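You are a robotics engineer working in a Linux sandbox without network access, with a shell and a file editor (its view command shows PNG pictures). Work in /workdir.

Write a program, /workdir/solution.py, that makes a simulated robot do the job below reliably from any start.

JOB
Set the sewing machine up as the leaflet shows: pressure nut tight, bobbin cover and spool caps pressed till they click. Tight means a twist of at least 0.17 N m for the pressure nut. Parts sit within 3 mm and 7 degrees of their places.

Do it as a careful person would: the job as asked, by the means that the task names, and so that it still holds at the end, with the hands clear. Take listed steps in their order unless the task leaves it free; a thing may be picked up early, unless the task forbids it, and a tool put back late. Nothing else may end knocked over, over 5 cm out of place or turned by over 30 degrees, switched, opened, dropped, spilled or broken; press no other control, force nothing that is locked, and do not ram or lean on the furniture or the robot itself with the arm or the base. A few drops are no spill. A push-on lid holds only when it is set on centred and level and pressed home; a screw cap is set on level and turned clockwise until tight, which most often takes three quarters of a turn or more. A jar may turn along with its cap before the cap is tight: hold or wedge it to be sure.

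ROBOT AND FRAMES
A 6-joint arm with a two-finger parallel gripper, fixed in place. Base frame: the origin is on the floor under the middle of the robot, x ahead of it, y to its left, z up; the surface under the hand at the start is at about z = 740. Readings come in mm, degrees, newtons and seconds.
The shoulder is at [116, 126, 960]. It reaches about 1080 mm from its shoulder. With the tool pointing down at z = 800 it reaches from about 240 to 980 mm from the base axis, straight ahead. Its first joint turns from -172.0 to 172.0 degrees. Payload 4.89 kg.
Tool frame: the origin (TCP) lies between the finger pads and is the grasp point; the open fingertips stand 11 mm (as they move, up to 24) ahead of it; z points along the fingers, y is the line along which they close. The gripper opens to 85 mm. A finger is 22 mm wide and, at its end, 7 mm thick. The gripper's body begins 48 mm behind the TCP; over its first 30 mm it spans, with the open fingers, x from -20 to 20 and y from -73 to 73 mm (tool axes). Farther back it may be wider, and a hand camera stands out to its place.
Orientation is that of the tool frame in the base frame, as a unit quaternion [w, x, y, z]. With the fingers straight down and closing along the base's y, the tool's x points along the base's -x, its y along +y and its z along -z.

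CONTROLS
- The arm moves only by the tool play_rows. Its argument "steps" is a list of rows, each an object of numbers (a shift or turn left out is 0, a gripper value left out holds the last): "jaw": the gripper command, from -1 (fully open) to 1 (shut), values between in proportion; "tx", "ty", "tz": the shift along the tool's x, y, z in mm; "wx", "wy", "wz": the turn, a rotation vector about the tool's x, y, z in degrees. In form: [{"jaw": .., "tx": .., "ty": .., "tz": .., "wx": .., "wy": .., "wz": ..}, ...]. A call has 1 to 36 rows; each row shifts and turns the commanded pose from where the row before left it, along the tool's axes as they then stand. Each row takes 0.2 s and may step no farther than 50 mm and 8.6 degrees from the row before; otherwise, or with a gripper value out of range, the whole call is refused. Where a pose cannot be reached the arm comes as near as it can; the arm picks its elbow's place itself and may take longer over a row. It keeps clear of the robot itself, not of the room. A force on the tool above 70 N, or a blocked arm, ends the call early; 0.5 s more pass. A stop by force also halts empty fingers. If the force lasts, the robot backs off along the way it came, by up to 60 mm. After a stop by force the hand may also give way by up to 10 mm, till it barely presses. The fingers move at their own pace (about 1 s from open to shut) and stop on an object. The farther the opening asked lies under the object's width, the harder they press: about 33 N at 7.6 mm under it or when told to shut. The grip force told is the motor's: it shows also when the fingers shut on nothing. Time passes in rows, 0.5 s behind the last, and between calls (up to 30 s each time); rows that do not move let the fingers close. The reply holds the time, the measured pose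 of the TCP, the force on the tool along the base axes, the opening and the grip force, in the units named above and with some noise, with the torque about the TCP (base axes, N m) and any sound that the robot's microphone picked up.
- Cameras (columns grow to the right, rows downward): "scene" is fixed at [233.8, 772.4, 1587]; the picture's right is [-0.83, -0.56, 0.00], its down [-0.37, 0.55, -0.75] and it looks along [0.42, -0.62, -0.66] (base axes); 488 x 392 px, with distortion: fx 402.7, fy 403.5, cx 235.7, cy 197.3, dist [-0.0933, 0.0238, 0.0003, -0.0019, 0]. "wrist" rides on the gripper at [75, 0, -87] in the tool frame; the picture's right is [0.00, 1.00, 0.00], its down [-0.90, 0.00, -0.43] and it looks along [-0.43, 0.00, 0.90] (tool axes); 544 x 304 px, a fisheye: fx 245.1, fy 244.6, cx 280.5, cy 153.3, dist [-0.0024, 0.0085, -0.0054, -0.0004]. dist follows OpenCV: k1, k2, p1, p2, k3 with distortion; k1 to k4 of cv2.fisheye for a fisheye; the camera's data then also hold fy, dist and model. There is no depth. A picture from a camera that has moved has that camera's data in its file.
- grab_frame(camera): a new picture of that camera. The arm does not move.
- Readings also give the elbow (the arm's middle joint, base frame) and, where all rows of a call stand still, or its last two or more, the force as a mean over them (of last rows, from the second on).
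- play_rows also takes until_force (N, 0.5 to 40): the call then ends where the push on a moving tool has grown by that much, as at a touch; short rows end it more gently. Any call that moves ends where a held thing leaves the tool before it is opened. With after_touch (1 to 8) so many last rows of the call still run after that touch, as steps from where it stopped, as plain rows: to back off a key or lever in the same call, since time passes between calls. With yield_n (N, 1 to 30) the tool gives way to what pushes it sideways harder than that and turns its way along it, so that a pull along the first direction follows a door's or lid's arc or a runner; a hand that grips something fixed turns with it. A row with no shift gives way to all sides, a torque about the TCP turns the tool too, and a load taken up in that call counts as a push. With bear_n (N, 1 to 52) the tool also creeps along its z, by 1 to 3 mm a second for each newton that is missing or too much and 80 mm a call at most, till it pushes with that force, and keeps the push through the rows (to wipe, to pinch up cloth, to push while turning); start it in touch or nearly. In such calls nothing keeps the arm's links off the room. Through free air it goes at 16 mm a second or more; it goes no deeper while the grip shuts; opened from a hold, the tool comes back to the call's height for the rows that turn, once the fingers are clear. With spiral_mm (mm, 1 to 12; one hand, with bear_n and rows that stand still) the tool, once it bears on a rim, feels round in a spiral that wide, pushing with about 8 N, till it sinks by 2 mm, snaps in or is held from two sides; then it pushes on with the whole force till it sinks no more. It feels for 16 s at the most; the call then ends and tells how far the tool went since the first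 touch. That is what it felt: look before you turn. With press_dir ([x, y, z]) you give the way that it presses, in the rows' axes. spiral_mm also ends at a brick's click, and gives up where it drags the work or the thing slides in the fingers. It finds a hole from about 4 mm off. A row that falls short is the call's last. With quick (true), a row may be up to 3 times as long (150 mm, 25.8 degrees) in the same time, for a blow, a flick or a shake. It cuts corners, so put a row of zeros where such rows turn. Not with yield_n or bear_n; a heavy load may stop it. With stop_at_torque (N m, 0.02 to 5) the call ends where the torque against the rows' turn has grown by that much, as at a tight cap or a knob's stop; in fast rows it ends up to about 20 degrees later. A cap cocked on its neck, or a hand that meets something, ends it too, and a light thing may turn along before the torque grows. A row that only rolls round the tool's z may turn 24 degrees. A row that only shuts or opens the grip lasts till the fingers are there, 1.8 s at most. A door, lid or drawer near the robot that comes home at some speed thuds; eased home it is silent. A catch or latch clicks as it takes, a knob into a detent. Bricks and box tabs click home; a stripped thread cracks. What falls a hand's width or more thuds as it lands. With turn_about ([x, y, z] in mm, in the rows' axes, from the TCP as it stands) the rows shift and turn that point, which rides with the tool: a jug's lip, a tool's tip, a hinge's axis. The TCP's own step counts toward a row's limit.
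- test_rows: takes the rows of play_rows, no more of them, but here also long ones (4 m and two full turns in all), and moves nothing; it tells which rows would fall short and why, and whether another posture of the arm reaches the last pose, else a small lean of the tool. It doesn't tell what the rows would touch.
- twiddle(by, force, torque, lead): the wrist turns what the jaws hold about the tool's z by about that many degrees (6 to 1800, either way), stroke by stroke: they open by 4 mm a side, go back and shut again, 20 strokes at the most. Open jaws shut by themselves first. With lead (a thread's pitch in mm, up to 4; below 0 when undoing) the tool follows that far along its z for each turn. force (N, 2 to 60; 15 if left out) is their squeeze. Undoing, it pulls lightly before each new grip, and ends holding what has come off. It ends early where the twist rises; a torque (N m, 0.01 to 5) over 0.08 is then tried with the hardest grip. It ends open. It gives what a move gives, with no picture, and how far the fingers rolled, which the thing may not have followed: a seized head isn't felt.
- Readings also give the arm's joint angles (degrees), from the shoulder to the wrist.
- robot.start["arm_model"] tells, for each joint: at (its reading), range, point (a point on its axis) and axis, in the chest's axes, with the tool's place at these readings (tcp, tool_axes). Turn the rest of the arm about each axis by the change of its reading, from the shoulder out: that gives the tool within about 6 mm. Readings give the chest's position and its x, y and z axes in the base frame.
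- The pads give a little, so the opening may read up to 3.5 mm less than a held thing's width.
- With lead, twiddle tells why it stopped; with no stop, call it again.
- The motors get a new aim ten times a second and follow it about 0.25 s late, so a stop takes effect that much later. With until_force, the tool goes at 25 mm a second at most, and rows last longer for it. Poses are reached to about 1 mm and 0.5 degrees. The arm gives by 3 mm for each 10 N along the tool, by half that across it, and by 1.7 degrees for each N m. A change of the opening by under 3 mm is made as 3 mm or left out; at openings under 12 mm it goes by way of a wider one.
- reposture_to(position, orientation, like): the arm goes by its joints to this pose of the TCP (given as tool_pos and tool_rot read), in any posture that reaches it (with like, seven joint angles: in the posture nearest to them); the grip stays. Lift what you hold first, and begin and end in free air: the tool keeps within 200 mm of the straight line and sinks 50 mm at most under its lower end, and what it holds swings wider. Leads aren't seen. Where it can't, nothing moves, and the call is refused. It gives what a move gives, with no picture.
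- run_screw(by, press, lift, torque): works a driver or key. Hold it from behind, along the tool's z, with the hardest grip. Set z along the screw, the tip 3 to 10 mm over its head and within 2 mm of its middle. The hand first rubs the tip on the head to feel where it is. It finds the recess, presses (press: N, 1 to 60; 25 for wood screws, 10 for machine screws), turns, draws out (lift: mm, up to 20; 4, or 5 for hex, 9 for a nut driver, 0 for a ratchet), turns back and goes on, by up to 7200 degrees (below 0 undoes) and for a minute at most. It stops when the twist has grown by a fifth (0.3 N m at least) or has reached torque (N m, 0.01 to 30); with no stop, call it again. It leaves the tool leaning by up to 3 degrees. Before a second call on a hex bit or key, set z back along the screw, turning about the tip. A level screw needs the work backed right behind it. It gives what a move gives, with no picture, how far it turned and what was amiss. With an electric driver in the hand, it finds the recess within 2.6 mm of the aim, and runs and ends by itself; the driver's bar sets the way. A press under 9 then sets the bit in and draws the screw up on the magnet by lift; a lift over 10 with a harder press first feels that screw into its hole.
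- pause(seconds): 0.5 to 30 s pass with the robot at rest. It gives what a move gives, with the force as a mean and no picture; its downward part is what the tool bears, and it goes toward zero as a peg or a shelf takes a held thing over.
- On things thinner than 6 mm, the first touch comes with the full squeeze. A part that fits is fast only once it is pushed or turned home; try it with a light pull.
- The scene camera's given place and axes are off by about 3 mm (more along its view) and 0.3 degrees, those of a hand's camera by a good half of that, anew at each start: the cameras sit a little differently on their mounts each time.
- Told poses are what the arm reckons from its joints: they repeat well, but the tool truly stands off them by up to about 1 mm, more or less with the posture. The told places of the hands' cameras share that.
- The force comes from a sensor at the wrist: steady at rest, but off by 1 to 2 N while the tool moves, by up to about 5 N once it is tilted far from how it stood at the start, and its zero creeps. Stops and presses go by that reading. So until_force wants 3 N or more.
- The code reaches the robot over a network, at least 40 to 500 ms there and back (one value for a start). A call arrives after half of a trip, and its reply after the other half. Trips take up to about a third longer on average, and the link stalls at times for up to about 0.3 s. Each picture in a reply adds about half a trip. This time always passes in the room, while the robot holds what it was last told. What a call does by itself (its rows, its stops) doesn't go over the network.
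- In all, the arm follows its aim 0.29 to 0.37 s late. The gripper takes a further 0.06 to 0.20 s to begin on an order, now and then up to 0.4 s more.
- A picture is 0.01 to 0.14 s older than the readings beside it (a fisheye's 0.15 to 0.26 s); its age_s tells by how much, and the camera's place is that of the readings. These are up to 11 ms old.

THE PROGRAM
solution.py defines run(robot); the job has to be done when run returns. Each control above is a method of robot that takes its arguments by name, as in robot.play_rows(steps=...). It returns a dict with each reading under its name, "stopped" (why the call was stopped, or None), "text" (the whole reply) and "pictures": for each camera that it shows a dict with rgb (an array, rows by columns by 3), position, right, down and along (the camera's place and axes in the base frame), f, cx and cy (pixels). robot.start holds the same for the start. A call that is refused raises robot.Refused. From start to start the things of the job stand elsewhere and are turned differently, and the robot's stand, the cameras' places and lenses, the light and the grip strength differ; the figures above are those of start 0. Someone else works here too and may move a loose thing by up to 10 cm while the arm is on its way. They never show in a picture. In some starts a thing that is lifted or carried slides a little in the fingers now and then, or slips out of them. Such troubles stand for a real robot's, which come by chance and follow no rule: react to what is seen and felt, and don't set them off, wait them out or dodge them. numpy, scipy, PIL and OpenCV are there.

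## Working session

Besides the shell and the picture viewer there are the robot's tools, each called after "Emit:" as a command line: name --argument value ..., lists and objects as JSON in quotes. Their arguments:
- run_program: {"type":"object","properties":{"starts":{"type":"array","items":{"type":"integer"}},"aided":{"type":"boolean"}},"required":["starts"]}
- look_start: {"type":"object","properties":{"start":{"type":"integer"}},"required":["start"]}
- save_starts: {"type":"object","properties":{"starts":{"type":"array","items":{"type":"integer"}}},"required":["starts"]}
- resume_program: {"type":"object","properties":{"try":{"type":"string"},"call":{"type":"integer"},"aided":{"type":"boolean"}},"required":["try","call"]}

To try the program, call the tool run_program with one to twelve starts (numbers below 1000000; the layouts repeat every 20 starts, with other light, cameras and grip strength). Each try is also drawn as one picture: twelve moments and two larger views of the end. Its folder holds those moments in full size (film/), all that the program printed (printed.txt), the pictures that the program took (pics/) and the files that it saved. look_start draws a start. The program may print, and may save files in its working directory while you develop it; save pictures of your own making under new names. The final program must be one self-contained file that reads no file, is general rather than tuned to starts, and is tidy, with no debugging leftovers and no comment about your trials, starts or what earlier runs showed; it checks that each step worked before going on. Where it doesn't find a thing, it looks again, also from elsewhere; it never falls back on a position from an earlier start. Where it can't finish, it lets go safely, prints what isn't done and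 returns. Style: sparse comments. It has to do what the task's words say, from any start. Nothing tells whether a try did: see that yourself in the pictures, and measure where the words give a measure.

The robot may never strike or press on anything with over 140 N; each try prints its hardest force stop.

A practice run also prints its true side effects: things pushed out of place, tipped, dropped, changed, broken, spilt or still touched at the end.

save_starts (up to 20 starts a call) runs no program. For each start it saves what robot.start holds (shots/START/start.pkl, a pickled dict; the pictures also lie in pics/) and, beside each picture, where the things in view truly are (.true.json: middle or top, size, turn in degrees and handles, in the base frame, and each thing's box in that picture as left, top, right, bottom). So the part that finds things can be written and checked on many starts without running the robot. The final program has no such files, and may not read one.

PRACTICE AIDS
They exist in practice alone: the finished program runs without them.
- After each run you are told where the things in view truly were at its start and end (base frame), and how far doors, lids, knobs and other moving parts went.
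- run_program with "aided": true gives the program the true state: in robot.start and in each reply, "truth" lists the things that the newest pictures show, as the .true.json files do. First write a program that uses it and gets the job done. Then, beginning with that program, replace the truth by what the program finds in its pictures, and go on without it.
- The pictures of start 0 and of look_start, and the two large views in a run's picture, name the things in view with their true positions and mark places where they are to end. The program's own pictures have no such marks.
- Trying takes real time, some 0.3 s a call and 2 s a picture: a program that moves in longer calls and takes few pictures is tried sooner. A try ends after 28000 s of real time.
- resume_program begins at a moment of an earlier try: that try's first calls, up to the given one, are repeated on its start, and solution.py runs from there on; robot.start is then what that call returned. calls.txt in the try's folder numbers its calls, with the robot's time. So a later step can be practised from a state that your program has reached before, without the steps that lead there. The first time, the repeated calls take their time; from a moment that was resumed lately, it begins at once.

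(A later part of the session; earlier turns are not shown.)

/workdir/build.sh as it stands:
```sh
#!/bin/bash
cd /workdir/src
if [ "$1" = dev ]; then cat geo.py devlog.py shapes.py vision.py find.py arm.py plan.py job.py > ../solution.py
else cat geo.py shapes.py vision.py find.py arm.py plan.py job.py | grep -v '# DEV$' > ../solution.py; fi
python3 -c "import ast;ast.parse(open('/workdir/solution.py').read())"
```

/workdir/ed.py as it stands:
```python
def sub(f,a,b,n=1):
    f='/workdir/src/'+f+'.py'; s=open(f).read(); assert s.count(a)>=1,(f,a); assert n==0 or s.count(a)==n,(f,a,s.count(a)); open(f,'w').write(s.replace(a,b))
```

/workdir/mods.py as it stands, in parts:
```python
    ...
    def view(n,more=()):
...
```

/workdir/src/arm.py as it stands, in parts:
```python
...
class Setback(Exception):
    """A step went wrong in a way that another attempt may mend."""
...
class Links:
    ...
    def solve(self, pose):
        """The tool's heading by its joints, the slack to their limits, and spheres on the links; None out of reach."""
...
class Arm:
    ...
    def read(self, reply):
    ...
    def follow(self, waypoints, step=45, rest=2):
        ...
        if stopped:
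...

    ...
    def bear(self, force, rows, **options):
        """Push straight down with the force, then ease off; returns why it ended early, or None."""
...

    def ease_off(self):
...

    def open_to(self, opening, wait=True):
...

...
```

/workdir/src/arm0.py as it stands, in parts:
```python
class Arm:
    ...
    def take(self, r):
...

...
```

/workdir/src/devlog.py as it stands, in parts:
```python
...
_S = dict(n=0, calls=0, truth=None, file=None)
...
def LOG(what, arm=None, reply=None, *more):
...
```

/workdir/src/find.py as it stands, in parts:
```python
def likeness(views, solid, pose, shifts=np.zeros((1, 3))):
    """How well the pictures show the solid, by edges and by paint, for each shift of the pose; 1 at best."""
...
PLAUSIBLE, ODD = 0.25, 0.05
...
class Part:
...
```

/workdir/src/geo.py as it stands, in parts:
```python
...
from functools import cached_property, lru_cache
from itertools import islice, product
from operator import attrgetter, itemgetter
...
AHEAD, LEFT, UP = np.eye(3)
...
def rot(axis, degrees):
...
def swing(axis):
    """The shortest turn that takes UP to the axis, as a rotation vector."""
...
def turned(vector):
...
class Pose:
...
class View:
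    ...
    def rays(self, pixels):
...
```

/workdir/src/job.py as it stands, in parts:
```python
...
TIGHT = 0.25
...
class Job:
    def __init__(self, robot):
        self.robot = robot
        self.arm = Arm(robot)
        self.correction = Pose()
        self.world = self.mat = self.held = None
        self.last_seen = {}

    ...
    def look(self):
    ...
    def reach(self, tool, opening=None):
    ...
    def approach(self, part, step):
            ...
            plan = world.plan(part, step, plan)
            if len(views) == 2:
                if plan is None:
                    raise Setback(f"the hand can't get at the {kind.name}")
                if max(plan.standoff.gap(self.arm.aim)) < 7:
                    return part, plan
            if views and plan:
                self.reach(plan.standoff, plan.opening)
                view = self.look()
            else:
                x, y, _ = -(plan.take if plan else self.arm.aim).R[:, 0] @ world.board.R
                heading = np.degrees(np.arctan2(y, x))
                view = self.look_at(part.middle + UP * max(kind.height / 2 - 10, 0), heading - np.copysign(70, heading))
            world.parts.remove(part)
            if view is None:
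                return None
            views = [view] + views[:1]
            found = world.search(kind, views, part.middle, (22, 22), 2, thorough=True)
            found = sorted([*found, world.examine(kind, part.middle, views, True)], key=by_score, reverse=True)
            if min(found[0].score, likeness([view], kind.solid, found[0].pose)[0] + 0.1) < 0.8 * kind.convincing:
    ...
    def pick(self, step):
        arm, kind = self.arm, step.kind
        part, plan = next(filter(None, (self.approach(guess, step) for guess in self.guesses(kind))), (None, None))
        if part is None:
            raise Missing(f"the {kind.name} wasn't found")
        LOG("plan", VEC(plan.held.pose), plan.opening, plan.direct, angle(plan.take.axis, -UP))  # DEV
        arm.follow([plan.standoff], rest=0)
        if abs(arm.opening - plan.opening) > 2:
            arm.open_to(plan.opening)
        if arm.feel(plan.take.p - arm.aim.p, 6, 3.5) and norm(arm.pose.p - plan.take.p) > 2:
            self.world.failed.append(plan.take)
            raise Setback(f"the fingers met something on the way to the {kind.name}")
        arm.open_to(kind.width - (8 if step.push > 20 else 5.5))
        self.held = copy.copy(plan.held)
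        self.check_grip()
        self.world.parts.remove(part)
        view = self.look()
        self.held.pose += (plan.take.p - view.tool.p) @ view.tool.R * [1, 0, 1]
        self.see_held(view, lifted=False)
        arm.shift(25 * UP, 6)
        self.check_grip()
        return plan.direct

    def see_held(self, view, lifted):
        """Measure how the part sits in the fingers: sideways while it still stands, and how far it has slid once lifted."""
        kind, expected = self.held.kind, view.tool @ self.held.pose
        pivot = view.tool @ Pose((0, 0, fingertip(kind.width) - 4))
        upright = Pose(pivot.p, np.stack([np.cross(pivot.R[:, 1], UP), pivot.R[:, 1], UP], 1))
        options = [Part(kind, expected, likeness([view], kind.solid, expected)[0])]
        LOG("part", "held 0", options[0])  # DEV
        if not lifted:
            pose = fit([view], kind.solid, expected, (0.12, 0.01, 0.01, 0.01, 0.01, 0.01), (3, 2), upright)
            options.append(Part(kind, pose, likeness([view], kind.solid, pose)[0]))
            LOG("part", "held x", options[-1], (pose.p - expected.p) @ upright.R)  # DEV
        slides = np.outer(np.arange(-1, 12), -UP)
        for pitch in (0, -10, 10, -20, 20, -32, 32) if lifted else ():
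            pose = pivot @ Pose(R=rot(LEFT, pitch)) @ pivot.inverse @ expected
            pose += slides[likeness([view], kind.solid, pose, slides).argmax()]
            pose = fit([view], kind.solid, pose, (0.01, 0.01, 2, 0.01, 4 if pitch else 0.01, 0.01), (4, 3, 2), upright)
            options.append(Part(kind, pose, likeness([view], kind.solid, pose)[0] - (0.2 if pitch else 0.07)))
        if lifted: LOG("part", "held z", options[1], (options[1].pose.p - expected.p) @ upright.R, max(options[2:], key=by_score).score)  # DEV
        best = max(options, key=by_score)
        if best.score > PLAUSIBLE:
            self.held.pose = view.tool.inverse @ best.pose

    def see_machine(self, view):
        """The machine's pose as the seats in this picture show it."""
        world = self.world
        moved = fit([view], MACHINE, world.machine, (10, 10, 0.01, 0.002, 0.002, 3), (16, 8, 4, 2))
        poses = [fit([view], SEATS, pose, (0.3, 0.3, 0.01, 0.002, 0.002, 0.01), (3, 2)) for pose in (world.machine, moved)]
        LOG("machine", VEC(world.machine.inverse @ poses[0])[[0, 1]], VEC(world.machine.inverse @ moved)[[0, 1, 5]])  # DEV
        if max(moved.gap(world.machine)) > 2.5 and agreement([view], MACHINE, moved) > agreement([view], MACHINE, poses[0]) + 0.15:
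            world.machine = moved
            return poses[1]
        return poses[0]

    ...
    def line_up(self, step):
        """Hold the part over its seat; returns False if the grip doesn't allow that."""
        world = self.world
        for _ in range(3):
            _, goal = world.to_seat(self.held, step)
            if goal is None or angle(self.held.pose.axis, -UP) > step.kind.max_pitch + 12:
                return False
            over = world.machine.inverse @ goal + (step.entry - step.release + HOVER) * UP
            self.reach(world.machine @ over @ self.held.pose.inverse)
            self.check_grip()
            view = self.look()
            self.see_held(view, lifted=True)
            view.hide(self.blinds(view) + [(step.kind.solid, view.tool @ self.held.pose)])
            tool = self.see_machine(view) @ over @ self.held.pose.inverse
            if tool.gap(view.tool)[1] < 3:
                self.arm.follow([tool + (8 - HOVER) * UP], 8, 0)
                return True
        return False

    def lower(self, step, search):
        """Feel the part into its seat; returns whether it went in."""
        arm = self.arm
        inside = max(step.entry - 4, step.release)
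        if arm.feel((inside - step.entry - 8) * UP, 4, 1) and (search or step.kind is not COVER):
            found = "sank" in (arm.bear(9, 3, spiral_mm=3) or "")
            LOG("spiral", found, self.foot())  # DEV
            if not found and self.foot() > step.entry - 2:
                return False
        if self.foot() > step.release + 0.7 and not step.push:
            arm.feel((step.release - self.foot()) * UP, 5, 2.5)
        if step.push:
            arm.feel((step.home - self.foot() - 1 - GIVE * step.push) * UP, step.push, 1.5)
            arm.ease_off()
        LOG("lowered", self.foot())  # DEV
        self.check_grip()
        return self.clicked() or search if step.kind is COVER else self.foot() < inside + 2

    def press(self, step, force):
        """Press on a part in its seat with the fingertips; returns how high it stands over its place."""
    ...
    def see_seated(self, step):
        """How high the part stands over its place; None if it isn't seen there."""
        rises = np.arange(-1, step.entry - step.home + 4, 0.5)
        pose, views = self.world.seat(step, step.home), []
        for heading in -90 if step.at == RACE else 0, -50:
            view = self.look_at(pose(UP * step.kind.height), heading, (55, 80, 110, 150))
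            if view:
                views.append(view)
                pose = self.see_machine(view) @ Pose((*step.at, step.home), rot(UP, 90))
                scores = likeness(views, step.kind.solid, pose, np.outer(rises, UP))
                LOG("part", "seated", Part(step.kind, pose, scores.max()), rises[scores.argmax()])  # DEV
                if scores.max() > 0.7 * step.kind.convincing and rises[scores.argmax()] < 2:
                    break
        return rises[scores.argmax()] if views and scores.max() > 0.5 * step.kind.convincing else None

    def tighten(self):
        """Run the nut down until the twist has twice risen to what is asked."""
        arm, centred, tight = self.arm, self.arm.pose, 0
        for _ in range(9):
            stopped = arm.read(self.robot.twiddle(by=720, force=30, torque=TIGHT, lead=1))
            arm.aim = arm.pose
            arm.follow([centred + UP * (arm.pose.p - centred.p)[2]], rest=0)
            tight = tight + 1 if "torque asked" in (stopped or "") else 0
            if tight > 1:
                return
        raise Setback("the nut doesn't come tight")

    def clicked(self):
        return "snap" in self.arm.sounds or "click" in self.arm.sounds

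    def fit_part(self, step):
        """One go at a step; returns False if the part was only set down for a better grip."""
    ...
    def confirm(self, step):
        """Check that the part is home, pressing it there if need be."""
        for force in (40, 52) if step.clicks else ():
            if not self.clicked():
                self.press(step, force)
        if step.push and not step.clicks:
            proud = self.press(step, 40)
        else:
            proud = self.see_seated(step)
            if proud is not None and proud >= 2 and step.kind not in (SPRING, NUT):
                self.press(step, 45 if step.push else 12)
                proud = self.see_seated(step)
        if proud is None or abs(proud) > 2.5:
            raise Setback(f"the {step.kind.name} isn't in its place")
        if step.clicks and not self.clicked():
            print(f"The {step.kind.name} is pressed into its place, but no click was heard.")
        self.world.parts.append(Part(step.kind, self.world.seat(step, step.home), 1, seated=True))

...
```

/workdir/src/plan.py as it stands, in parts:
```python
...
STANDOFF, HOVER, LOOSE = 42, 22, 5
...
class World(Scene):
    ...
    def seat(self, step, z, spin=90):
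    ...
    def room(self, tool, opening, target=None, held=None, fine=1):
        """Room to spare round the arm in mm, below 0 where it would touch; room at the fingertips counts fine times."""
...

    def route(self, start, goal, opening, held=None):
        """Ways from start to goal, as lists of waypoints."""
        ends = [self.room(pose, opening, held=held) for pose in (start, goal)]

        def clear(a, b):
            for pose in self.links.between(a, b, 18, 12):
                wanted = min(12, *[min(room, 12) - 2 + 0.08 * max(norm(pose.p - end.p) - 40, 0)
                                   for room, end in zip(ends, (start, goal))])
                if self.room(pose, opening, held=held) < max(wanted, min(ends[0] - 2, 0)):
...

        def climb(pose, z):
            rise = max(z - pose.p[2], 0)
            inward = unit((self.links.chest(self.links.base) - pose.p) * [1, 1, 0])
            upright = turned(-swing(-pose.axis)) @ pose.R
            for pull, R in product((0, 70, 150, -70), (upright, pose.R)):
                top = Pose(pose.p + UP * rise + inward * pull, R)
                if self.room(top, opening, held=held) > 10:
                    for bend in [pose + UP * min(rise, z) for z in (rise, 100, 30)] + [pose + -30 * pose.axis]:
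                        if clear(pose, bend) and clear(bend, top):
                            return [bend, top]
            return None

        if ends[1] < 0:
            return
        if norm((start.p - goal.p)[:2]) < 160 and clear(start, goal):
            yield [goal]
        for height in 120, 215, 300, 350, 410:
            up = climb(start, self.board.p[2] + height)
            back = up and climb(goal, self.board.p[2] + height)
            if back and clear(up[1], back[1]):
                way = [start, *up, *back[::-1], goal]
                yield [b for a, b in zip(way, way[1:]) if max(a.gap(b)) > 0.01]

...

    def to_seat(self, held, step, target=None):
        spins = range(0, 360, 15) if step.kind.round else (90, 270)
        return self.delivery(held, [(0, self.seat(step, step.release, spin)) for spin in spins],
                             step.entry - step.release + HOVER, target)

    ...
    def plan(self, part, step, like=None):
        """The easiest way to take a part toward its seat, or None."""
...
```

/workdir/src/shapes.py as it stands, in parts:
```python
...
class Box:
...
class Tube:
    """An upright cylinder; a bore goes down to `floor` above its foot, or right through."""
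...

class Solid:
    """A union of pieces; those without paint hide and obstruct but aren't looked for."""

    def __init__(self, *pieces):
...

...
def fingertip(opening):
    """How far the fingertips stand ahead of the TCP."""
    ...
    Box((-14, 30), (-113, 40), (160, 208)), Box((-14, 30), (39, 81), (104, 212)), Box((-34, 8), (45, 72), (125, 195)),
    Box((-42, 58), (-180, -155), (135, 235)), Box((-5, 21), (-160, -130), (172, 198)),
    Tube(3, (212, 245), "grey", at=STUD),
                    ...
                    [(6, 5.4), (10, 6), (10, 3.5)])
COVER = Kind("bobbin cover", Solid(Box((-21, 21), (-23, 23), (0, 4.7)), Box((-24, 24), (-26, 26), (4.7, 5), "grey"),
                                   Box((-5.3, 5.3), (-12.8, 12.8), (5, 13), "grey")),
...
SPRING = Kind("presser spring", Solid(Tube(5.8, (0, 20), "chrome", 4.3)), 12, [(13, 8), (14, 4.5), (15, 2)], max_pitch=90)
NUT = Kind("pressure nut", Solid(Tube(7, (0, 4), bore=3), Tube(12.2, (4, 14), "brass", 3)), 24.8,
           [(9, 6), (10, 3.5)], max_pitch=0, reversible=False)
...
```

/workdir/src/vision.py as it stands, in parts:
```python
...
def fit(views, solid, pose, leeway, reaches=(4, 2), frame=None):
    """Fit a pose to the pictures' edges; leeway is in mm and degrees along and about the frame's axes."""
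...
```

View /workdir/v/a.png

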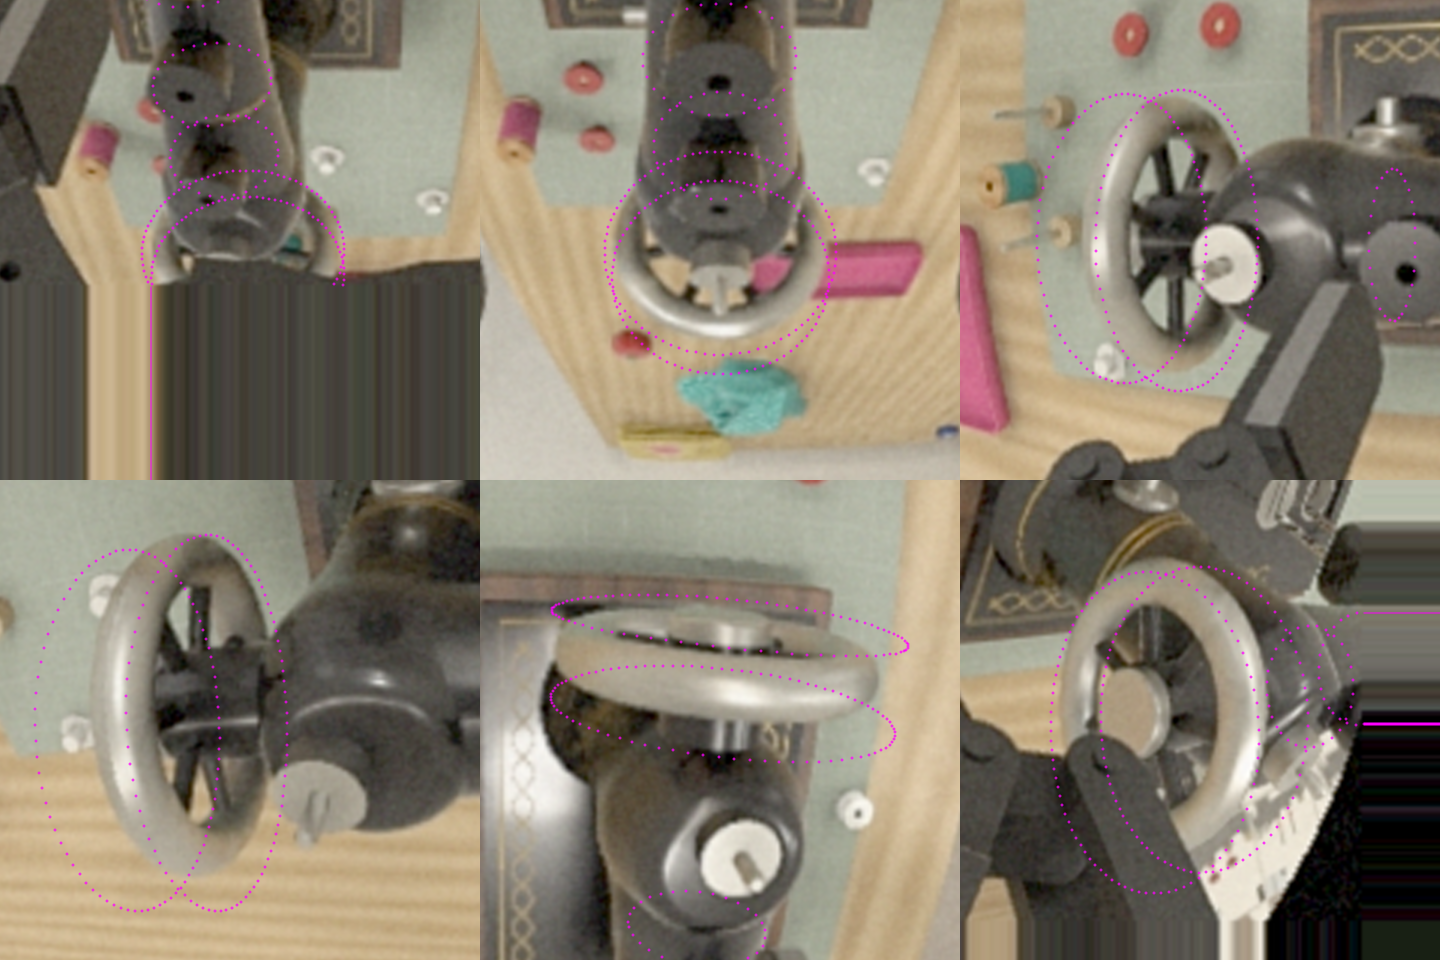

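View /workdir/v/b.png

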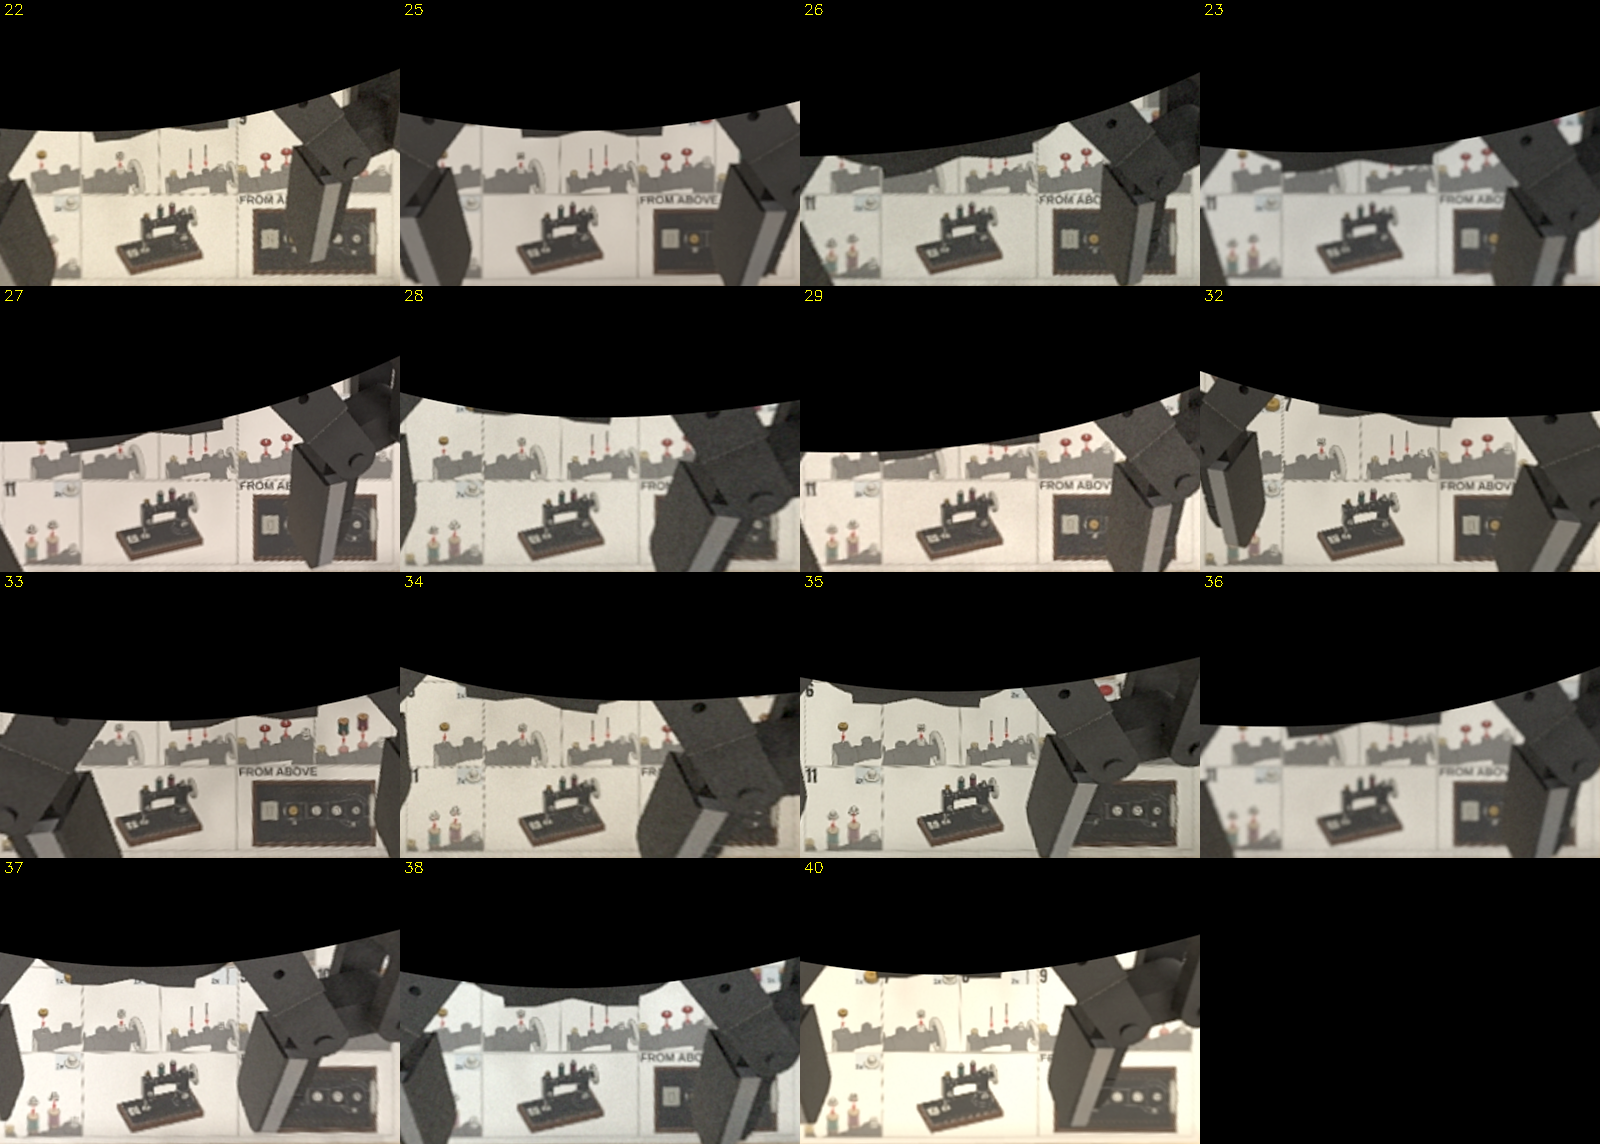

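```bash
cd /workdir && export OMP_NUM_THREADS=1 OPENBLAS_NUM_THREADS=1 && python3 - <<'E'
from ed import sub
sub('shapes','''class Solid:
''','''class Roller:
    """A cylinder that lies along y."""
    SWAP = [0, 2, 1]
    paint, bore = None, 0

    def __init__(self, radius, y, at):
        self.tube = Tube(radius, y, at=at)
        self.low, self.high = self.tube.low[self.SWAP], self.tube.high[self.SWAP]

    def distance(self, points):
        return self.tube.distance(points[..., self.SWAP])

    def hit(self, eye, rays):
        return self.tube.hit(eye[self.SWAP], rays[:, self.SWAP])


class Solid:
''')
sub('shapes','Box((-42, 58), (-180, -155), (135, 235)), Box((-5, 21), (-160, -130), (172, 198)),','Roller(49, (-174, -156), (8, 184)), Roller(15, (-182, -130), (8, 184)),')
sub('shapes','Box((-21, 21), (-23, 23), (0, 4.7)), Box((-24, 24), (-26, 26), (4.7, 5), "grey")','Box((-21, 21), (-23, 23), (0, 2.3)), Box((-24, 24), (-26, 26), (2.3, 5), "grey")')
sub('plan','''    def to_seat(self, held, step, target=None):''','''    def to_seat(self, held, step, target=None, short=0):''')
sub('plan','self.seat(step, step.release, spin)','self.seat(step, step.release + short, spin)')
sub('job','''            _, goal = world.to_seat(self.held, step)
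''','''            goal = next(filter(None, (world.to_seat(self.held, step, short=short)[1] for short in (0, 1.5))), None)
''')
sub('job','''            over = world.machine.inverse @ goal + (step.entry - step.release + HOVER) * UP
''','''            over = Pose((*step.at, step.entry + HOVER), world.machine.R.T @ goal.R)
''')
sub('job','''        view = self.look()
        self.held.pose += (plan.take.p - view.tool.p) @ view.tool.R * [1, 0, 1]
        self.see_held(view, lifted=False)
''','')
sub('job','self.see_held(view, lifted=True)','self.see_held(view)')
sub('job','        self.held = copy.copy(plan.held)\n','        self.held, self.grip = copy.copy(plan.held), plan.held.pose\n')
sub('job','self.world = self.mat = self.held = None','self.world = self.mat = self.held = self.grip = None')
s=open('src/job.py').read()
a=s.index('    def see_held'); b=s.index('    def see_machine')
s=s[:a]+'''    def see_held(self, view):
        """Note whether the part has slid or swung in the fingers since it was taken."""
        kind, expected = self.held.kind, view.tool @ self.grip
        pivot = view.tool @ Pose((0, 0, fingertip(kind.width) - 4))
        upright = Pose(pivot.p, np.stack([np.cross(pivot.R[:, 1], UP), pivot.R[:, 1], UP], 1))
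        options = [Part(kind, expected, likeness([view], kind.solid, expected)[0])]
        LOG("part", "held 0", options[0])  # DEV
        slides = np.arange(-1, 10)
        for pitch in 0, -10, 10, -20, 20, -32, 32:
            pose = pivot @ Pose(R=rot(LEFT, pitch)) @ pivot.inverse @ expected
            pose += -UP * slides[(likeness([view], kind.solid, pose, np.outer(slides, -UP)) - 0.01 * slides).argmax()]
            pose = fit([view], kind.solid, pose, (0.01, 0.01, 2, 0.01, 4 if pitch else 0.01, 0.01), (3, 2, 2), upright)
            options.append(Part(kind, pose, likeness([view], kind.solid, pose)[0] - (0.2 if pitch else 0.08)))
        LOG("part", "held z", options[1], (options[1].pose.p - expected.p) @ upright.R, max(options[2:], key=by_score).score)  # DEV
        best = max(options, key=by_score)
        self.held.pose = view.tool.inverse @ best.pose if best.score > PLAUSIBLE else self.grip

'''+s[b:]
s=s.replace('''            arm.ease_off()
        LOG("lowered"''','''            arm.ease_off()
        if step.clicks and not self.clicked():
            arm.bear(step.push, 12)
        LOG("lowered"''')
a=s.index('    def tighten'); b=s.index('    def clicked')
s=s[:a]+'''    def tighten(self):
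        """Run the nut down until the twist rises to what is asked, and try it once more."""
        arm, centred, stops = self.arm, self.arm.pose, []
        for _ in range(7):
            stopped = arm.read(self.robot.twiddle(by=45 if stops and stops[-1] else 720, force=30, torque=TIGHT, lead=1))
            stops.append("torque asked" in (stopped or ""))
            arm.aim = arm.pose
            arm.open_to(arm.opening, wait=False)
            arm.follow([centred + UP * (arm.pose.p - centred.p)[2]], rest=0)
            LOG("nut", [(t["yaw"], t["centre"][2]) for t in [self.look() and _S["truth"] or []][0] if "nut" in t["name"]])  # DEV
            if sum(stops) > 1:
                break
        if not any(stops):
            raise Setback("the nut doesn't come tight")

'''+s[b:]
s=s.replace('''            if proud is not None and proud >= 2 and step.kind not in (SPRING, NUT):
                self.press(step, 45 if step.push else 12)
                proud = self.see_seated(step)
        if proud is None or abs(proud) > 2.5:
''','''            if proud is not None and proud > 2.5 and step.kind not in (SPRING, NUT):
                proud = self.press(step, 45 if step.push else 12)
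        if proud is None or abs(proud) > (6 if step.kind is SPRING else 2.8):
''')
s=s.replace('rises[scores.argmax()] < 2:','rises[scores.argmax()] <= 2.5:')
open('src/job.py','w').write(s)

s=open('src/plan.py').read()
a=s.index('        def climb(pose, z):'); b=s.index('        if ends[1] < 0:')
s=s[:a]+'''        def climb(pose, z):
            top = Pose([*pose.p[:2], max(z, pose.p[2])], turned(-swing(-pose.axis)) @ pose.R)
            if self.room(top, opening, held=held) > 10:
                for bend in Pose(top.p, pose.R), pose + UP * min(top.p[2] - pose.p[2], 30):
                    if clear(pose, bend) and clear(bend, top):
                        return [bend, top]
            way, short = self.wriggle(pose, z, clear), [pose]
            while way:
                k = next(k for k in reversed(range(len(way))) if k == 0 or clear(short[-1], way[k]))
                way, short = way[k + 1:], short + [way[k]]
            return short[1:]

'''+s[b:]
s=s.replace('clear(up[1], back[1])','clear(up[-1], back[-1])')
s=s.replace('''    def route(self''','''    def wriggle(self, pose, z, clear):
        """Small shifts and leans that lead from a pose up to a height and into easy reach."""
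        moves = [(2, 1), *product((0, 1, 3, 4), (-1, 1))]
        frontier, seen = [(0, (0,) * 5, [pose])], set()
        while frontier and len(seen) < 60:
            _, steps, way = heappop(frontier)
            if steps in seen or len(way) > 1 and not clear(*way[-2:]):
                continue
            seen.add(steps)
            if len(way) > 1 and way[-1].p[2] >= z and self.links.solve(way[-1])[1] > 20:
                return way[1:]
            for axis, sign in moves:
                after = tuple(n + sign * (k == axis) for k, n in enumerate(steps))
                there = Pose(pose.p + 25 * np.array(after[:3]), turned(np.radians([*after[3:], 0]) * 7) @ pose.R)
                slack = (self.links.solve(there) or (0, -99))[1]
                if slack > 0:
                    heappush(frontier, (max(z - there.p[2], 0) + 2 * max(30 - slack, 0) + 4 * len(way), after, way + [there]))
        return []

    def route(self''')
open('src/plan.py','w').write(s)
sub('geo','from itertools','from heapq import heappop, heappush\nfrom itertools')
E
time python3 t_plan.py 23 35 33 29 | sed 's/leaflet[^]]*][^]]*]//g'
```

```text
multiprocessing.pool.RemoteTraceback: 
"""
Traceback (most recent call last):
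  File "/workdir/t_plan.py", line 19, in go
    if not next(w.route(pl.take+25*UP,top,step.kind.width,pl.held),None): out+='!NOROUTE'
           ~~~~^^^^^^^^^^^^^^^^^^^^^^^^^^^^^^^^^^^^^^^^^^^^^^^^^^^^^^^^^
  File "plan.py", line 105, in route
  File "plan.py", line 94, in climb
  File "plan.py", line 62, in wriggle
    def scene_of(r):
    
TypeError: '<' not supported between instances of 'Pose' and 'Pose'
"""

The above exception was the direct cause of the following exception:

Traceback (most recent call last):
  File "/workdir/t_plan.py", line 26, in <module>
    for s in pool.imap(go,[r for r in RUNS if len(sys.argv)<2 or r[-2:] in sys.argv]): print(s)
             ~~~~~~~~~^^^^^^^^^^^^^^^^^^^^^^^^^^^^^^^^^^^^^^^^^^^^^^^^^^^^^^^^^^^^^^^
TypeError: '<' not supported between instances of 'Pose' and 'Pose'

real	0m15.750s
user	0m30.056s
sys	0m0.605s
```

```bash
cd /workdir && export OMP_NUM_THREADS=1 OPENBLAS_NUM_THREADS=1 && python3 - <<'E'
from ed import sub
sub('geo','from heapq import heappop, heappush\n','')
sub('plan','''            _, steps, way = heappop(frontier)
''','''            frontier.sort(key=first)
            _, steps, way = frontier.pop(0)
''')
sub('plan','heappush(frontier, (max(z - there.p[2], 0) + 2 * max(30 - slack, 0) + 4 * len(way), after, way + [there]))','frontier.append((max(z - there.p[2], 0) + 2 * max(30 - slack, 0) + 4 * len(way), after, way + [there]))')
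E
time python3 t_plan.py 23 35 33 29 | sed 's/leaflet[^]]*][^]]*]//g'; bash build.sh dev
```

```text
    23 boca(p11 l29)>(p11 l11) fubo(p11 l11) boco(p11 l11) prsp prnu embo sppi sppi spfe spfe tesp(p11 l11) pisp(p11 l11) spca spca(p20 l20) 13s
29 boca(p20 l20)>(p11 l11) fubo(p11 l11) boco(p0 l9)>(p11 l11) prsp prnu(p20 l20)> embo(p20 l20) sppi sppi spfe spfe tesp pisp spca(p11 l11) spca(p20 l20) 19s
33 boca(p11 l11) fubo(p0 l10)>(p11 l11) boco(p20 l20)>(p11 l11) prsp? prnu(p20 l20)> embo(p11 l11) sppi sppi spfe spfe tesp(p75 l17) pisp spca spca 14s
35 boca(p11 l11) fubo(p11 l11) boco(p11 l11) prsp prnu embo sppi sppi spfe spfe tesp(p90 l7) pisp spca spca(p30 l8)> 11s
real	0m45.355s
user	1m27.511s
sys	0m0.640s
```

Emit:
run_program --starts '[41,43,44,49,50,51,53,55]' --aided true

```text
start 41: the program ran to its end; ended at 946 s after 371 calls; force stops 0; side effects: none; picture: runs/014_start41/film.png
truly, at the start (base frame, mm): bobbin case middle [646.0, 170.0, 757.0], turned 76.0 degrees; full bobbin middle [547.0, 225.0, 756.0], turned -56.0 degrees; empty bobbin middle [539.0, 114.0, 756.0], turned 33.0 degrees; presser spring middle [469.0, 21.0, 760.0], turned 4.0 degrees; spool pin middle [623.0, -475.0, 786.0], turned -90.0 degrees; spool felt middle [498.0, -335.0, 761.0], turned -90.0 degrees; teal spool middle [699.0, -429.0, 771.0], turned 16.0 degrees; spool pin middle [543.0, -475.0, 786.0], turned -90.0 degrees; spool felt middle [498.0, -405.0, 761.0], turned -90.0 degrees; pink spool middle [724.0, -224.0, 771.0], turned 74.0 degrees; bobbin cover middle [511.0, 172.0, 756.0], turned 74.0 degrees; pressure nut middle [706.0, 191.0, 757.0], turned -144.0 degrees; spool cap middle [680.0, -489.0, 757.0], turned 51.0 degrees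; spool cap middle [450.0, -173.0, 757.0], turned -28.0 degrees; sewing machine middle [583.0, -92.0, 872.0], turned -90.0 degrees
truly, at the end (base frame, mm): empty bobbin middle [591.0, -211.0, 973.0], turned -61.0 degrees; presser spring middle [591.0, -31.0, 972.0], turned 5.0 degrees; teal spool middle [592.0, -98.0, 996.0], turned 0.0 degrees; pink spool middle [591.0, -156.0, 996.0], turned 58.0 degrees; bobbin cover middle [591.0, 37.0, 793.0], turned -90.0 degrees; pressure nut middle [591.0, -31.0, 989.0], turned 136.0 degrees; spool cap middle [591.0, -155.0, 1026.0], turned 61.0 degrees; spool cap middle [592.0, -97.0, 1026.0], turned -32.0 degrees; sewing machine middle [583.0, -92.0, 872.0], turned -90.0 degrees; sewing machine board middle [583.0, -90.0, 753.0], turned -90.0 degrees
The sewing machine is set up.

start 43: the program ran to its end; ended at 760 s after 283 calls; force stops 0; side effects: sm pin0 is still touched; picture: runs/014_start43/film.png
truly, at the start (base frame, mm): bobbin case middle [547.0, -266.0, 753.0], turned 37.0 degrees; full bobbin middle [829.0, -302.0, 756.0], turned -159.0 degrees; empty bobbin middle [645.0, -353.0, 756.0], turned 54.0 degrees; spool pin middle [246.0, -847.0, 786.0], turned -135.0 degrees; spool felt middle [257.0, -660.0, 761.0], turned -135.0 degrees; teal spool middle [377.0, -870.0, 771.0], turned -116.0 degrees; spool pin middle [190.0, -791.0, 786.0], turned -135.0 degrees; spool felt middle [207.0, -709.0, 761.0], turned -135.0 degrees; pink spool middle [464.0, -758.0, 771.0], turned -175.0 degrees; bobbin cover middle [786.0, -262.0, 756.0], turned 180.0 degrees; pressure nut middle [659.0, -252.0, 757.0], turned -63.0 degrees; spool cap middle [303.0, -819.0, 757.0],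 turned -27.0 degrees; spool cap middle [294.0, -938.0, 757.0], turned -163.0 degrees
truly, at the end (base frame, mm): empty bobbin middle [411.0, -638.0, 973.0], turned 24.0 degrees; spool pin middle [489.0, -559.0, 1072.0], turned -104.0 degrees; spool felt middle [257.0, -660.0, 761.0], turned -135.0 degrees; teal spool middle [377.0, -871.0, 771.0], turned -116.0 degrees; spool pin middle [493.0, -559.0, 993.0], turned -84.0 degrees; spool felt middle [208.0, -709.0, 761.0], turned -135.0 degrees; pink spool middle [464.0, -758.0, 771.0], turned -175.0 degrees; bobbin cover middle [586.0, -463.0, 793.0], turned 45.0 degrees; pressure nut middle [538.0, -511.0, 989.0], turned 102.0 degrees; spool cap middle [303.0, -819.0, 757.0], turned -27.0 degrees; spool cap middle [295.0, -938.0, 757.0], turned -163.0 degrees; sewing machine middle [490.0, -548.0, 872.0], turned -135.0 degrees; sewing machine board middle [490.0, -547.0, 753.0], turned -135.0 degrees
full bobbin: stopped in row 18: the held thing left the tool; the commanded pose is now the measured one
spool pin: the arm fell short
spool pin: there is no free spot on the mat
Stopped: there is no free spot on the mat
The hand couldn't withdraw: there is no free spot on the mat
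Not done: spool pin, spool pin, spool felt, spool felt, teal spool, pink spool, spool cap, spool cap

start 44: the program ran to its end; ended at 847 s after 370 calls; force stops 0; side effects: none; picture: runs/014_start44/film.png
truly, at the start (base frame, mm): bobbin case middle [834.0, -163.0, 757.0], turned -167.0 degrees; full bobbin middle [544.0, -317.0, 756.0], turned 116.0 degrees; empty bobbin middle [851.0, -254.0, 756.0], turned -142.0 degrees; presser spring middle [762.0, -155.0, 760.0], turned 76.0 degrees; spool pin middle [317.0, -776.0, 786.0], turned -135.0 degrees; spool felt middle [327.0, -589.0, 761.0], turned -135.0 degrees; teal spool middle [235.0, -670.0, 771.0], turned -111.0 degrees; spool pin middle [260.0, -720.0, 786.0], turned -135.0 degrees; spool felt middle [278.0, -639.0, 761.0], turned -135.0 degrees; pink spool middle [330.0, -703.0, 771.0], turned 19.0 degrees; bobbin cover middle [721.0, -107.0, 756.0], turned 43.0 degrees; pressure nut middle [797.0, -221.0, 757.0], turned -20.0 degrees; spool cap middle [325.0, -817.0, 757.0], turned 64.0 degrees; spool cap middle [421.0, -636.0, 757.0], turned 30.0 degrees; sewing machine middle [560.0, -477.0, 872.0], turned -135.0 degrees
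truly, at the end (base frame, mm): empty bobbin middle [481.0, -568.0, 973.0], turned 157.0 degrees; presser spring middle [609.0, -440.0, 972.0], turned 60.0 degrees; teal spool middle [562.0, -488.0, 996.0], turned -37.0 degrees; pink spool middle [521.0, -528.0, 996.0], turned -13.0 degrees; bobbin cover middle [656.0, -392.0, 793.0], turned -135.0 degrees; pressure nut middle [608.0, -440.0, 989.0], turned -48.0 degrees; spool cap middle [521.0, -528.0, 1026.0], turned 94.0 degrees; spool cap middle [562.0, -487.0, 1026.0], turned -18.0 degrees; sewing machine middle [560.0, -477.0, 872.0], turned -135.0 degrees; sewing machine board middle [561.0, -476.0, 753.0], turned -135.0 degrees
The sewing machine is set up.

start 49: the program ran to its end; ended at 1352 s after 577 calls; force stops 0; side effects: none; picture: runs/014_start49/film.png
truly, at the start (base frame, mm): bobbin case middle [85.0, 983.0, 757.0], turned 159.0 degrees; full bobbin middle [1.0, 841.0, 756.0], turned -132.0 degrees; empty bobbin middle [168.0, 779.0, 756.0], turned -11.0 degrees; presser spring middle [124.0, 796.0, 760.0], turned -65.0 degrees; spool pin middle [635.0, 387.0, 786.0], turned -45.0 degrees; spool felt middle [448.0, 398.0, 761.0], turned -45.0 degrees; teal spool middle [585.0, 490.0, 771.0], turned -89.0 degrees; spool pin middle [578.0, 331.0, 786.0], turned -45.0 degrees; spool felt middle [497.0, 349.0, 761.0], turned -45.0 degrees; pink spool middle [544.0, 296.0, 771.0], turned 81.0 degrees; bobbin cover middle [84.0, 860.0, 761.0], turned 148.0 degrees; pressure nut middle [238.0, 837.0, 757.0], turned -82.0 degrees; spool cap middle [480.0, 665.0, 757.0], turned 92.0 degrees; spool cap middle [554.0, 591.0, 757.0], turned -93.0 degrees; sewing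 machine middle [336.0, 630.0, 872.0], turned -45.0 degrees
truly, at the end (base frame, mm): empty bobbin middle [426.0, 552.0, 973.0], turned -55.0 degrees; presser spring middle [298.0, 679.0, 972.0], turned -82.0 degrees; teal spool middle [346.0, 632.0, 996.0], turned -44.0 degrees; pink spool middle [387.0, 592.0, 996.0], turned 140.0 degrees; bobbin cover middle [250.0, 727.0, 793.0], turned -45.0 degrees; pressure nut middle [298.0, 679.0, 989.0], turned 76.0 degrees; spool cap middle [386.0, 591.0, 1026.0], turned 97.0 degrees; spool cap middle [345.0, 632.0, 1026.0], turned -103.0 degrees; sewing machine middle [336.0, 631.0, 872.0], turned -45.0 degrees; sewing machine board middle [334.0, 632.0, 753.0], turned -45.0 degrees
spool cap: the arm fell short
spool cap: the spool cap didn't stay in one place
spool cap: the spool cap didn't stay in one place
spool cap: the spool cap wasn't found
Stopped: the spool cap wasn't found
Not done: spool cap

start 50: the program ran to its end; ended at 951 s after 391 calls; force stops 0; side effects: none; picture: runs/014_start50/film.png
truly, at the start (base frame, mm): bobbin case middle [483.0, -136.0, 757.0], turned -157.0 degrees; full bobbin middle [704.0, -310.0, 756.0], turned 125.0 degrees; empty bobbin middle [633.0, -15.0, 756.0], turned -73.0 degrees; spool pin middle [246.0, -635.0, 786.0], turned -135.0 degrees; spool felt middle [257.0, -448.0, 761.0], turned -135.0 degrees; teal spool middle [313.0, -671.0, 771.0], turned 105.0 degrees; spool pin middle [190.0, -578.0, 786.0], turned -135.0 degrees; spool felt middle [207.0, -497.0, 761.0], turned -135.0 degrees; pink spool middle [190.0, -430.0, 771.0], turned -10.0 degrees; bobbin cover middle [659.0, -154.0, 756.0], turned 136.0 degrees; pressure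 nut middle [757.0, -85.0, 757.0], turned 90.0 degrees; spool cap middle [310.0, -332.0, 757.0], turned -89.0 degrees; spool cap middle [235.0, -597.0, 757.0], turned -4.0 degrees
truly, at the end (base frame, mm): empty bobbin middle [410.0, -425.0, 973.0], turned -119.0 degrees; presser spring middle [537.0, -298.0, 972.0], turned -50.0 degrees; teal spool middle [491.0, -346.0, 996.0], turned 165.0 degrees; pink spool middle [450.0, -387.0, 996.0], turned 47.0 degrees; bobbin cover middle [586.0, -250.0, 793.0], turned 45.0 degrees; pressure nut middle [538.0, -298.0, 989.0], turned -139.0 degrees; spool cap middle [450.0, -387.0, 1026.0], turned -90.0 degrees; spool cap middle [491.0, -345.0, 1026.0], turned 40.0 degrees; sewing machine middle [489.0, -335.0, 872.0], turned -135.0 degrees; sewing machine board middle [490.0, -334.0, 753.0], turned -135.0 degrees
full bobbin: the full bobbin isn't in the fingers
The sewing machine is set up.

start 51: the program ran to its end; ended at 858 s after 370 calls; force stops 0; side effects: none; picture: runs/014_start51/film.png
truly, at the start (base frame, mm): bobbin case middle [723.0, -227.0, 757.0], turned 153.0 degrees; full bobbin middle [638.0, -260.0, 756.0], turned 66.0 degrees; empty bobbin middle [658.0, -209.0, 756.0], turned 116.0 degrees; presser spring middle [631.0, -339.0, 760.0], turned 70.0 degrees; spool felt middle [221.0, -624.0, 761.0], turned -135.0 degrees; teal spool middle [288.0, -745.0, 771.0], turned 55.0 degrees; spool pin middle [154.0, -755.0, 786.0], turned -135.0 degrees; spool felt middle [172.0, -674.0, 761.0], turned -135.0 degrees; pink spool middle [359.0, -807.0, 771.0], turned 133.0 degrees; bobbin cover middle [674.0, -165.0, 756.0], turned -77.0 degrees; pressure nut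 middle [583.0, -193.0, 757.0], turned 55.0 degrees; spool cap middle [130.0, -712.0, 757.0], turned 92.0 degrees; spool cap middle [95.0, -752.0, 757.0], turned 113.0 degrees
truly, at the end (base frame, mm): empty bobbin middle [375.0, -602.0, 973.0], turned 72.0 degrees; presser spring middle [502.0, -475.0, 972.0], turned 57.0 degrees; teal spool middle [455.0, -523.0, 996.0], turned 44.0 degrees; pink spool middle [414.0, -563.0, 996.0], turned 105.0 degrees; bobbin cover middle [550.0, -427.0, 793.0], turned -135.0 degrees; pressure nut middle [502.0, -475.0, 989.0], turned -152.0 degrees; spool cap middle [456.0, -522.0, 1026.0], turned 118.0 degrees; spool cap middle [415.0, -563.0, 1026.0], turned 142.0 degrees; sewing machine middle [454.0, -512.0, 872.0], turned -135.0 degrees; sewing machine board middle [455.0, -511.0, 753.0], turned -135.0 degrees
The sewing machine is set up.

start 53: the program ran to its end; ended at 1090 s after 443 calls; force stops 0; side effects: none; picture: runs/014_start53/film.png
truly, at the start (base frame, mm): bobbin case middle [506.0, 749.0, 757.0], turned 14.0 degrees; full bobbin middle [486.0, 400.0, 756.0], turned 81.0 degrees; empty bobbin middle [601.0, 607.0, 756.0], turned 46.0 degrees; spool felt middle [548.0, 115.0, 761.0], turned -90.0 degrees; teal spool middle [750.0, -96.0, 754.0], turned 0.0 degrees; spool felt middle [548.0, 45.0, 761.0], turned -90.0 degrees; pink spool middle [491.0, 22.0, 771.0], turned 131.0 degrees; bobbin cover middle [635.0, 772.0, 756.0], turned -159.0 degrees; pressure nut middle [721.0, 655.0, 757.0], turned -151.0 degrees; spool cap middle [722.0, 141.0, 757.0], turned 13.0 degrees; spool cap middle [777.0, 30.0, 757.0], turned 55.0 degrees
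truly, at the end (base frame, mm): empty bobbin middle [641.0, 239.0, 973.0], turned -30.0 degrees; teal spool middle [642.0, 353.0, 996.0], turned 15.0 degrees; pink spool middle [642.0, 294.0, 996.0], turned 176.0 degrees; bobbin cover middle [641.0, 487.0, 793.0], turned 90.0 degrees; pressure nut middle [641.0, 419.0, 989.0], turned -87.0 degrees; spool cap middle [642.0, 353.0, 1026.0], turned -44.0 degrees; spool cap middle [641.0, 295.0, 1026.0], turned 89.0 degrees; sewing machine middle [633.0, 359.0, 872.0], turned -90.0 degrees; sewing machine board middle [633.0, 360.0, 753.0], turned -90.0 degrees
The sewing machine is set up.

start 55: the program ran to its end; ended at 948 s after 406 calls; force stops 0; side effects: none; picture: runs/014_start55/film.png
truly, at the start (base frame, mm): bobbin case middle [855.0, 246.0, 757.0], turned -154.0 degrees; full bobbin middle [637.0, 147.0, 756.0], turned -143.0 degrees; empty bobbin middle [587.0, 201.0, 756.0], turned 125.0 degrees; presser spring middle [606.0, -25.0, 760.0], turned -109.0 degrees; spool pin middle [773.0, -475.0, 786.0], turned -90.0 degrees; spool felt middle [648.0, -335.0, 761.0], turned -90.0 degrees; teal spool middle [546.0, -269.0, 754.0], turned 88.0 degrees; spool pin middle [693.0, -475.0, 786.0], turned -90.0 degrees; spool felt middle [648.0, -405.0, 761.0], turned -90.0 degrees; pink spool middle [728.0, -399.0, 771.0], turned -144.0 degrees; bobbin cover middle [778.0, 133.0, 756.0], turned 165.0 degrees; pressure nut middle [655.0, 320.0, 757.0], turned -25.0 degrees; spool cap middle [893.0, -314.0, 753.0], turned -26.0 degrees; spool cap middle [729.0, -483.0, 757.0], turned -165.0 degrees; sewing machine middle [733.0, -92.0, 872.0], turned -90.0 degrees
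truly, at the end (base frame, mm): empty bobbin middle [742.0, -211.0, 973.0], turned 92.0 degrees; presser spring middle [741.0, -31.0, 972.0], turned -112.0 degrees; teal spool middle [742.0, -97.0, 996.0], turned -45.0 degrees; pink spool middle [742.0, -155.0, 996.0], turned -159.0 degrees; bobbin cover middle [741.0, 37.0, 793.0], turned 90.0 degrees; pressure nut middle [741.0, -31.0, 989.0], turned 135.0 degrees; spool cap middle [741.0, -155.0, 1026.0], turned -37.0 degrees; spool cap middle [741.0, -97.0, 1026.0], turned -134.0 degrees; sewing machine middle [733.0, -91.0, 872.0], turned -90.0 degrees; sewing machine board middle [733.0, -90.0, 753.0], turned -90.0 degrees
The sewing machine is set up.
```

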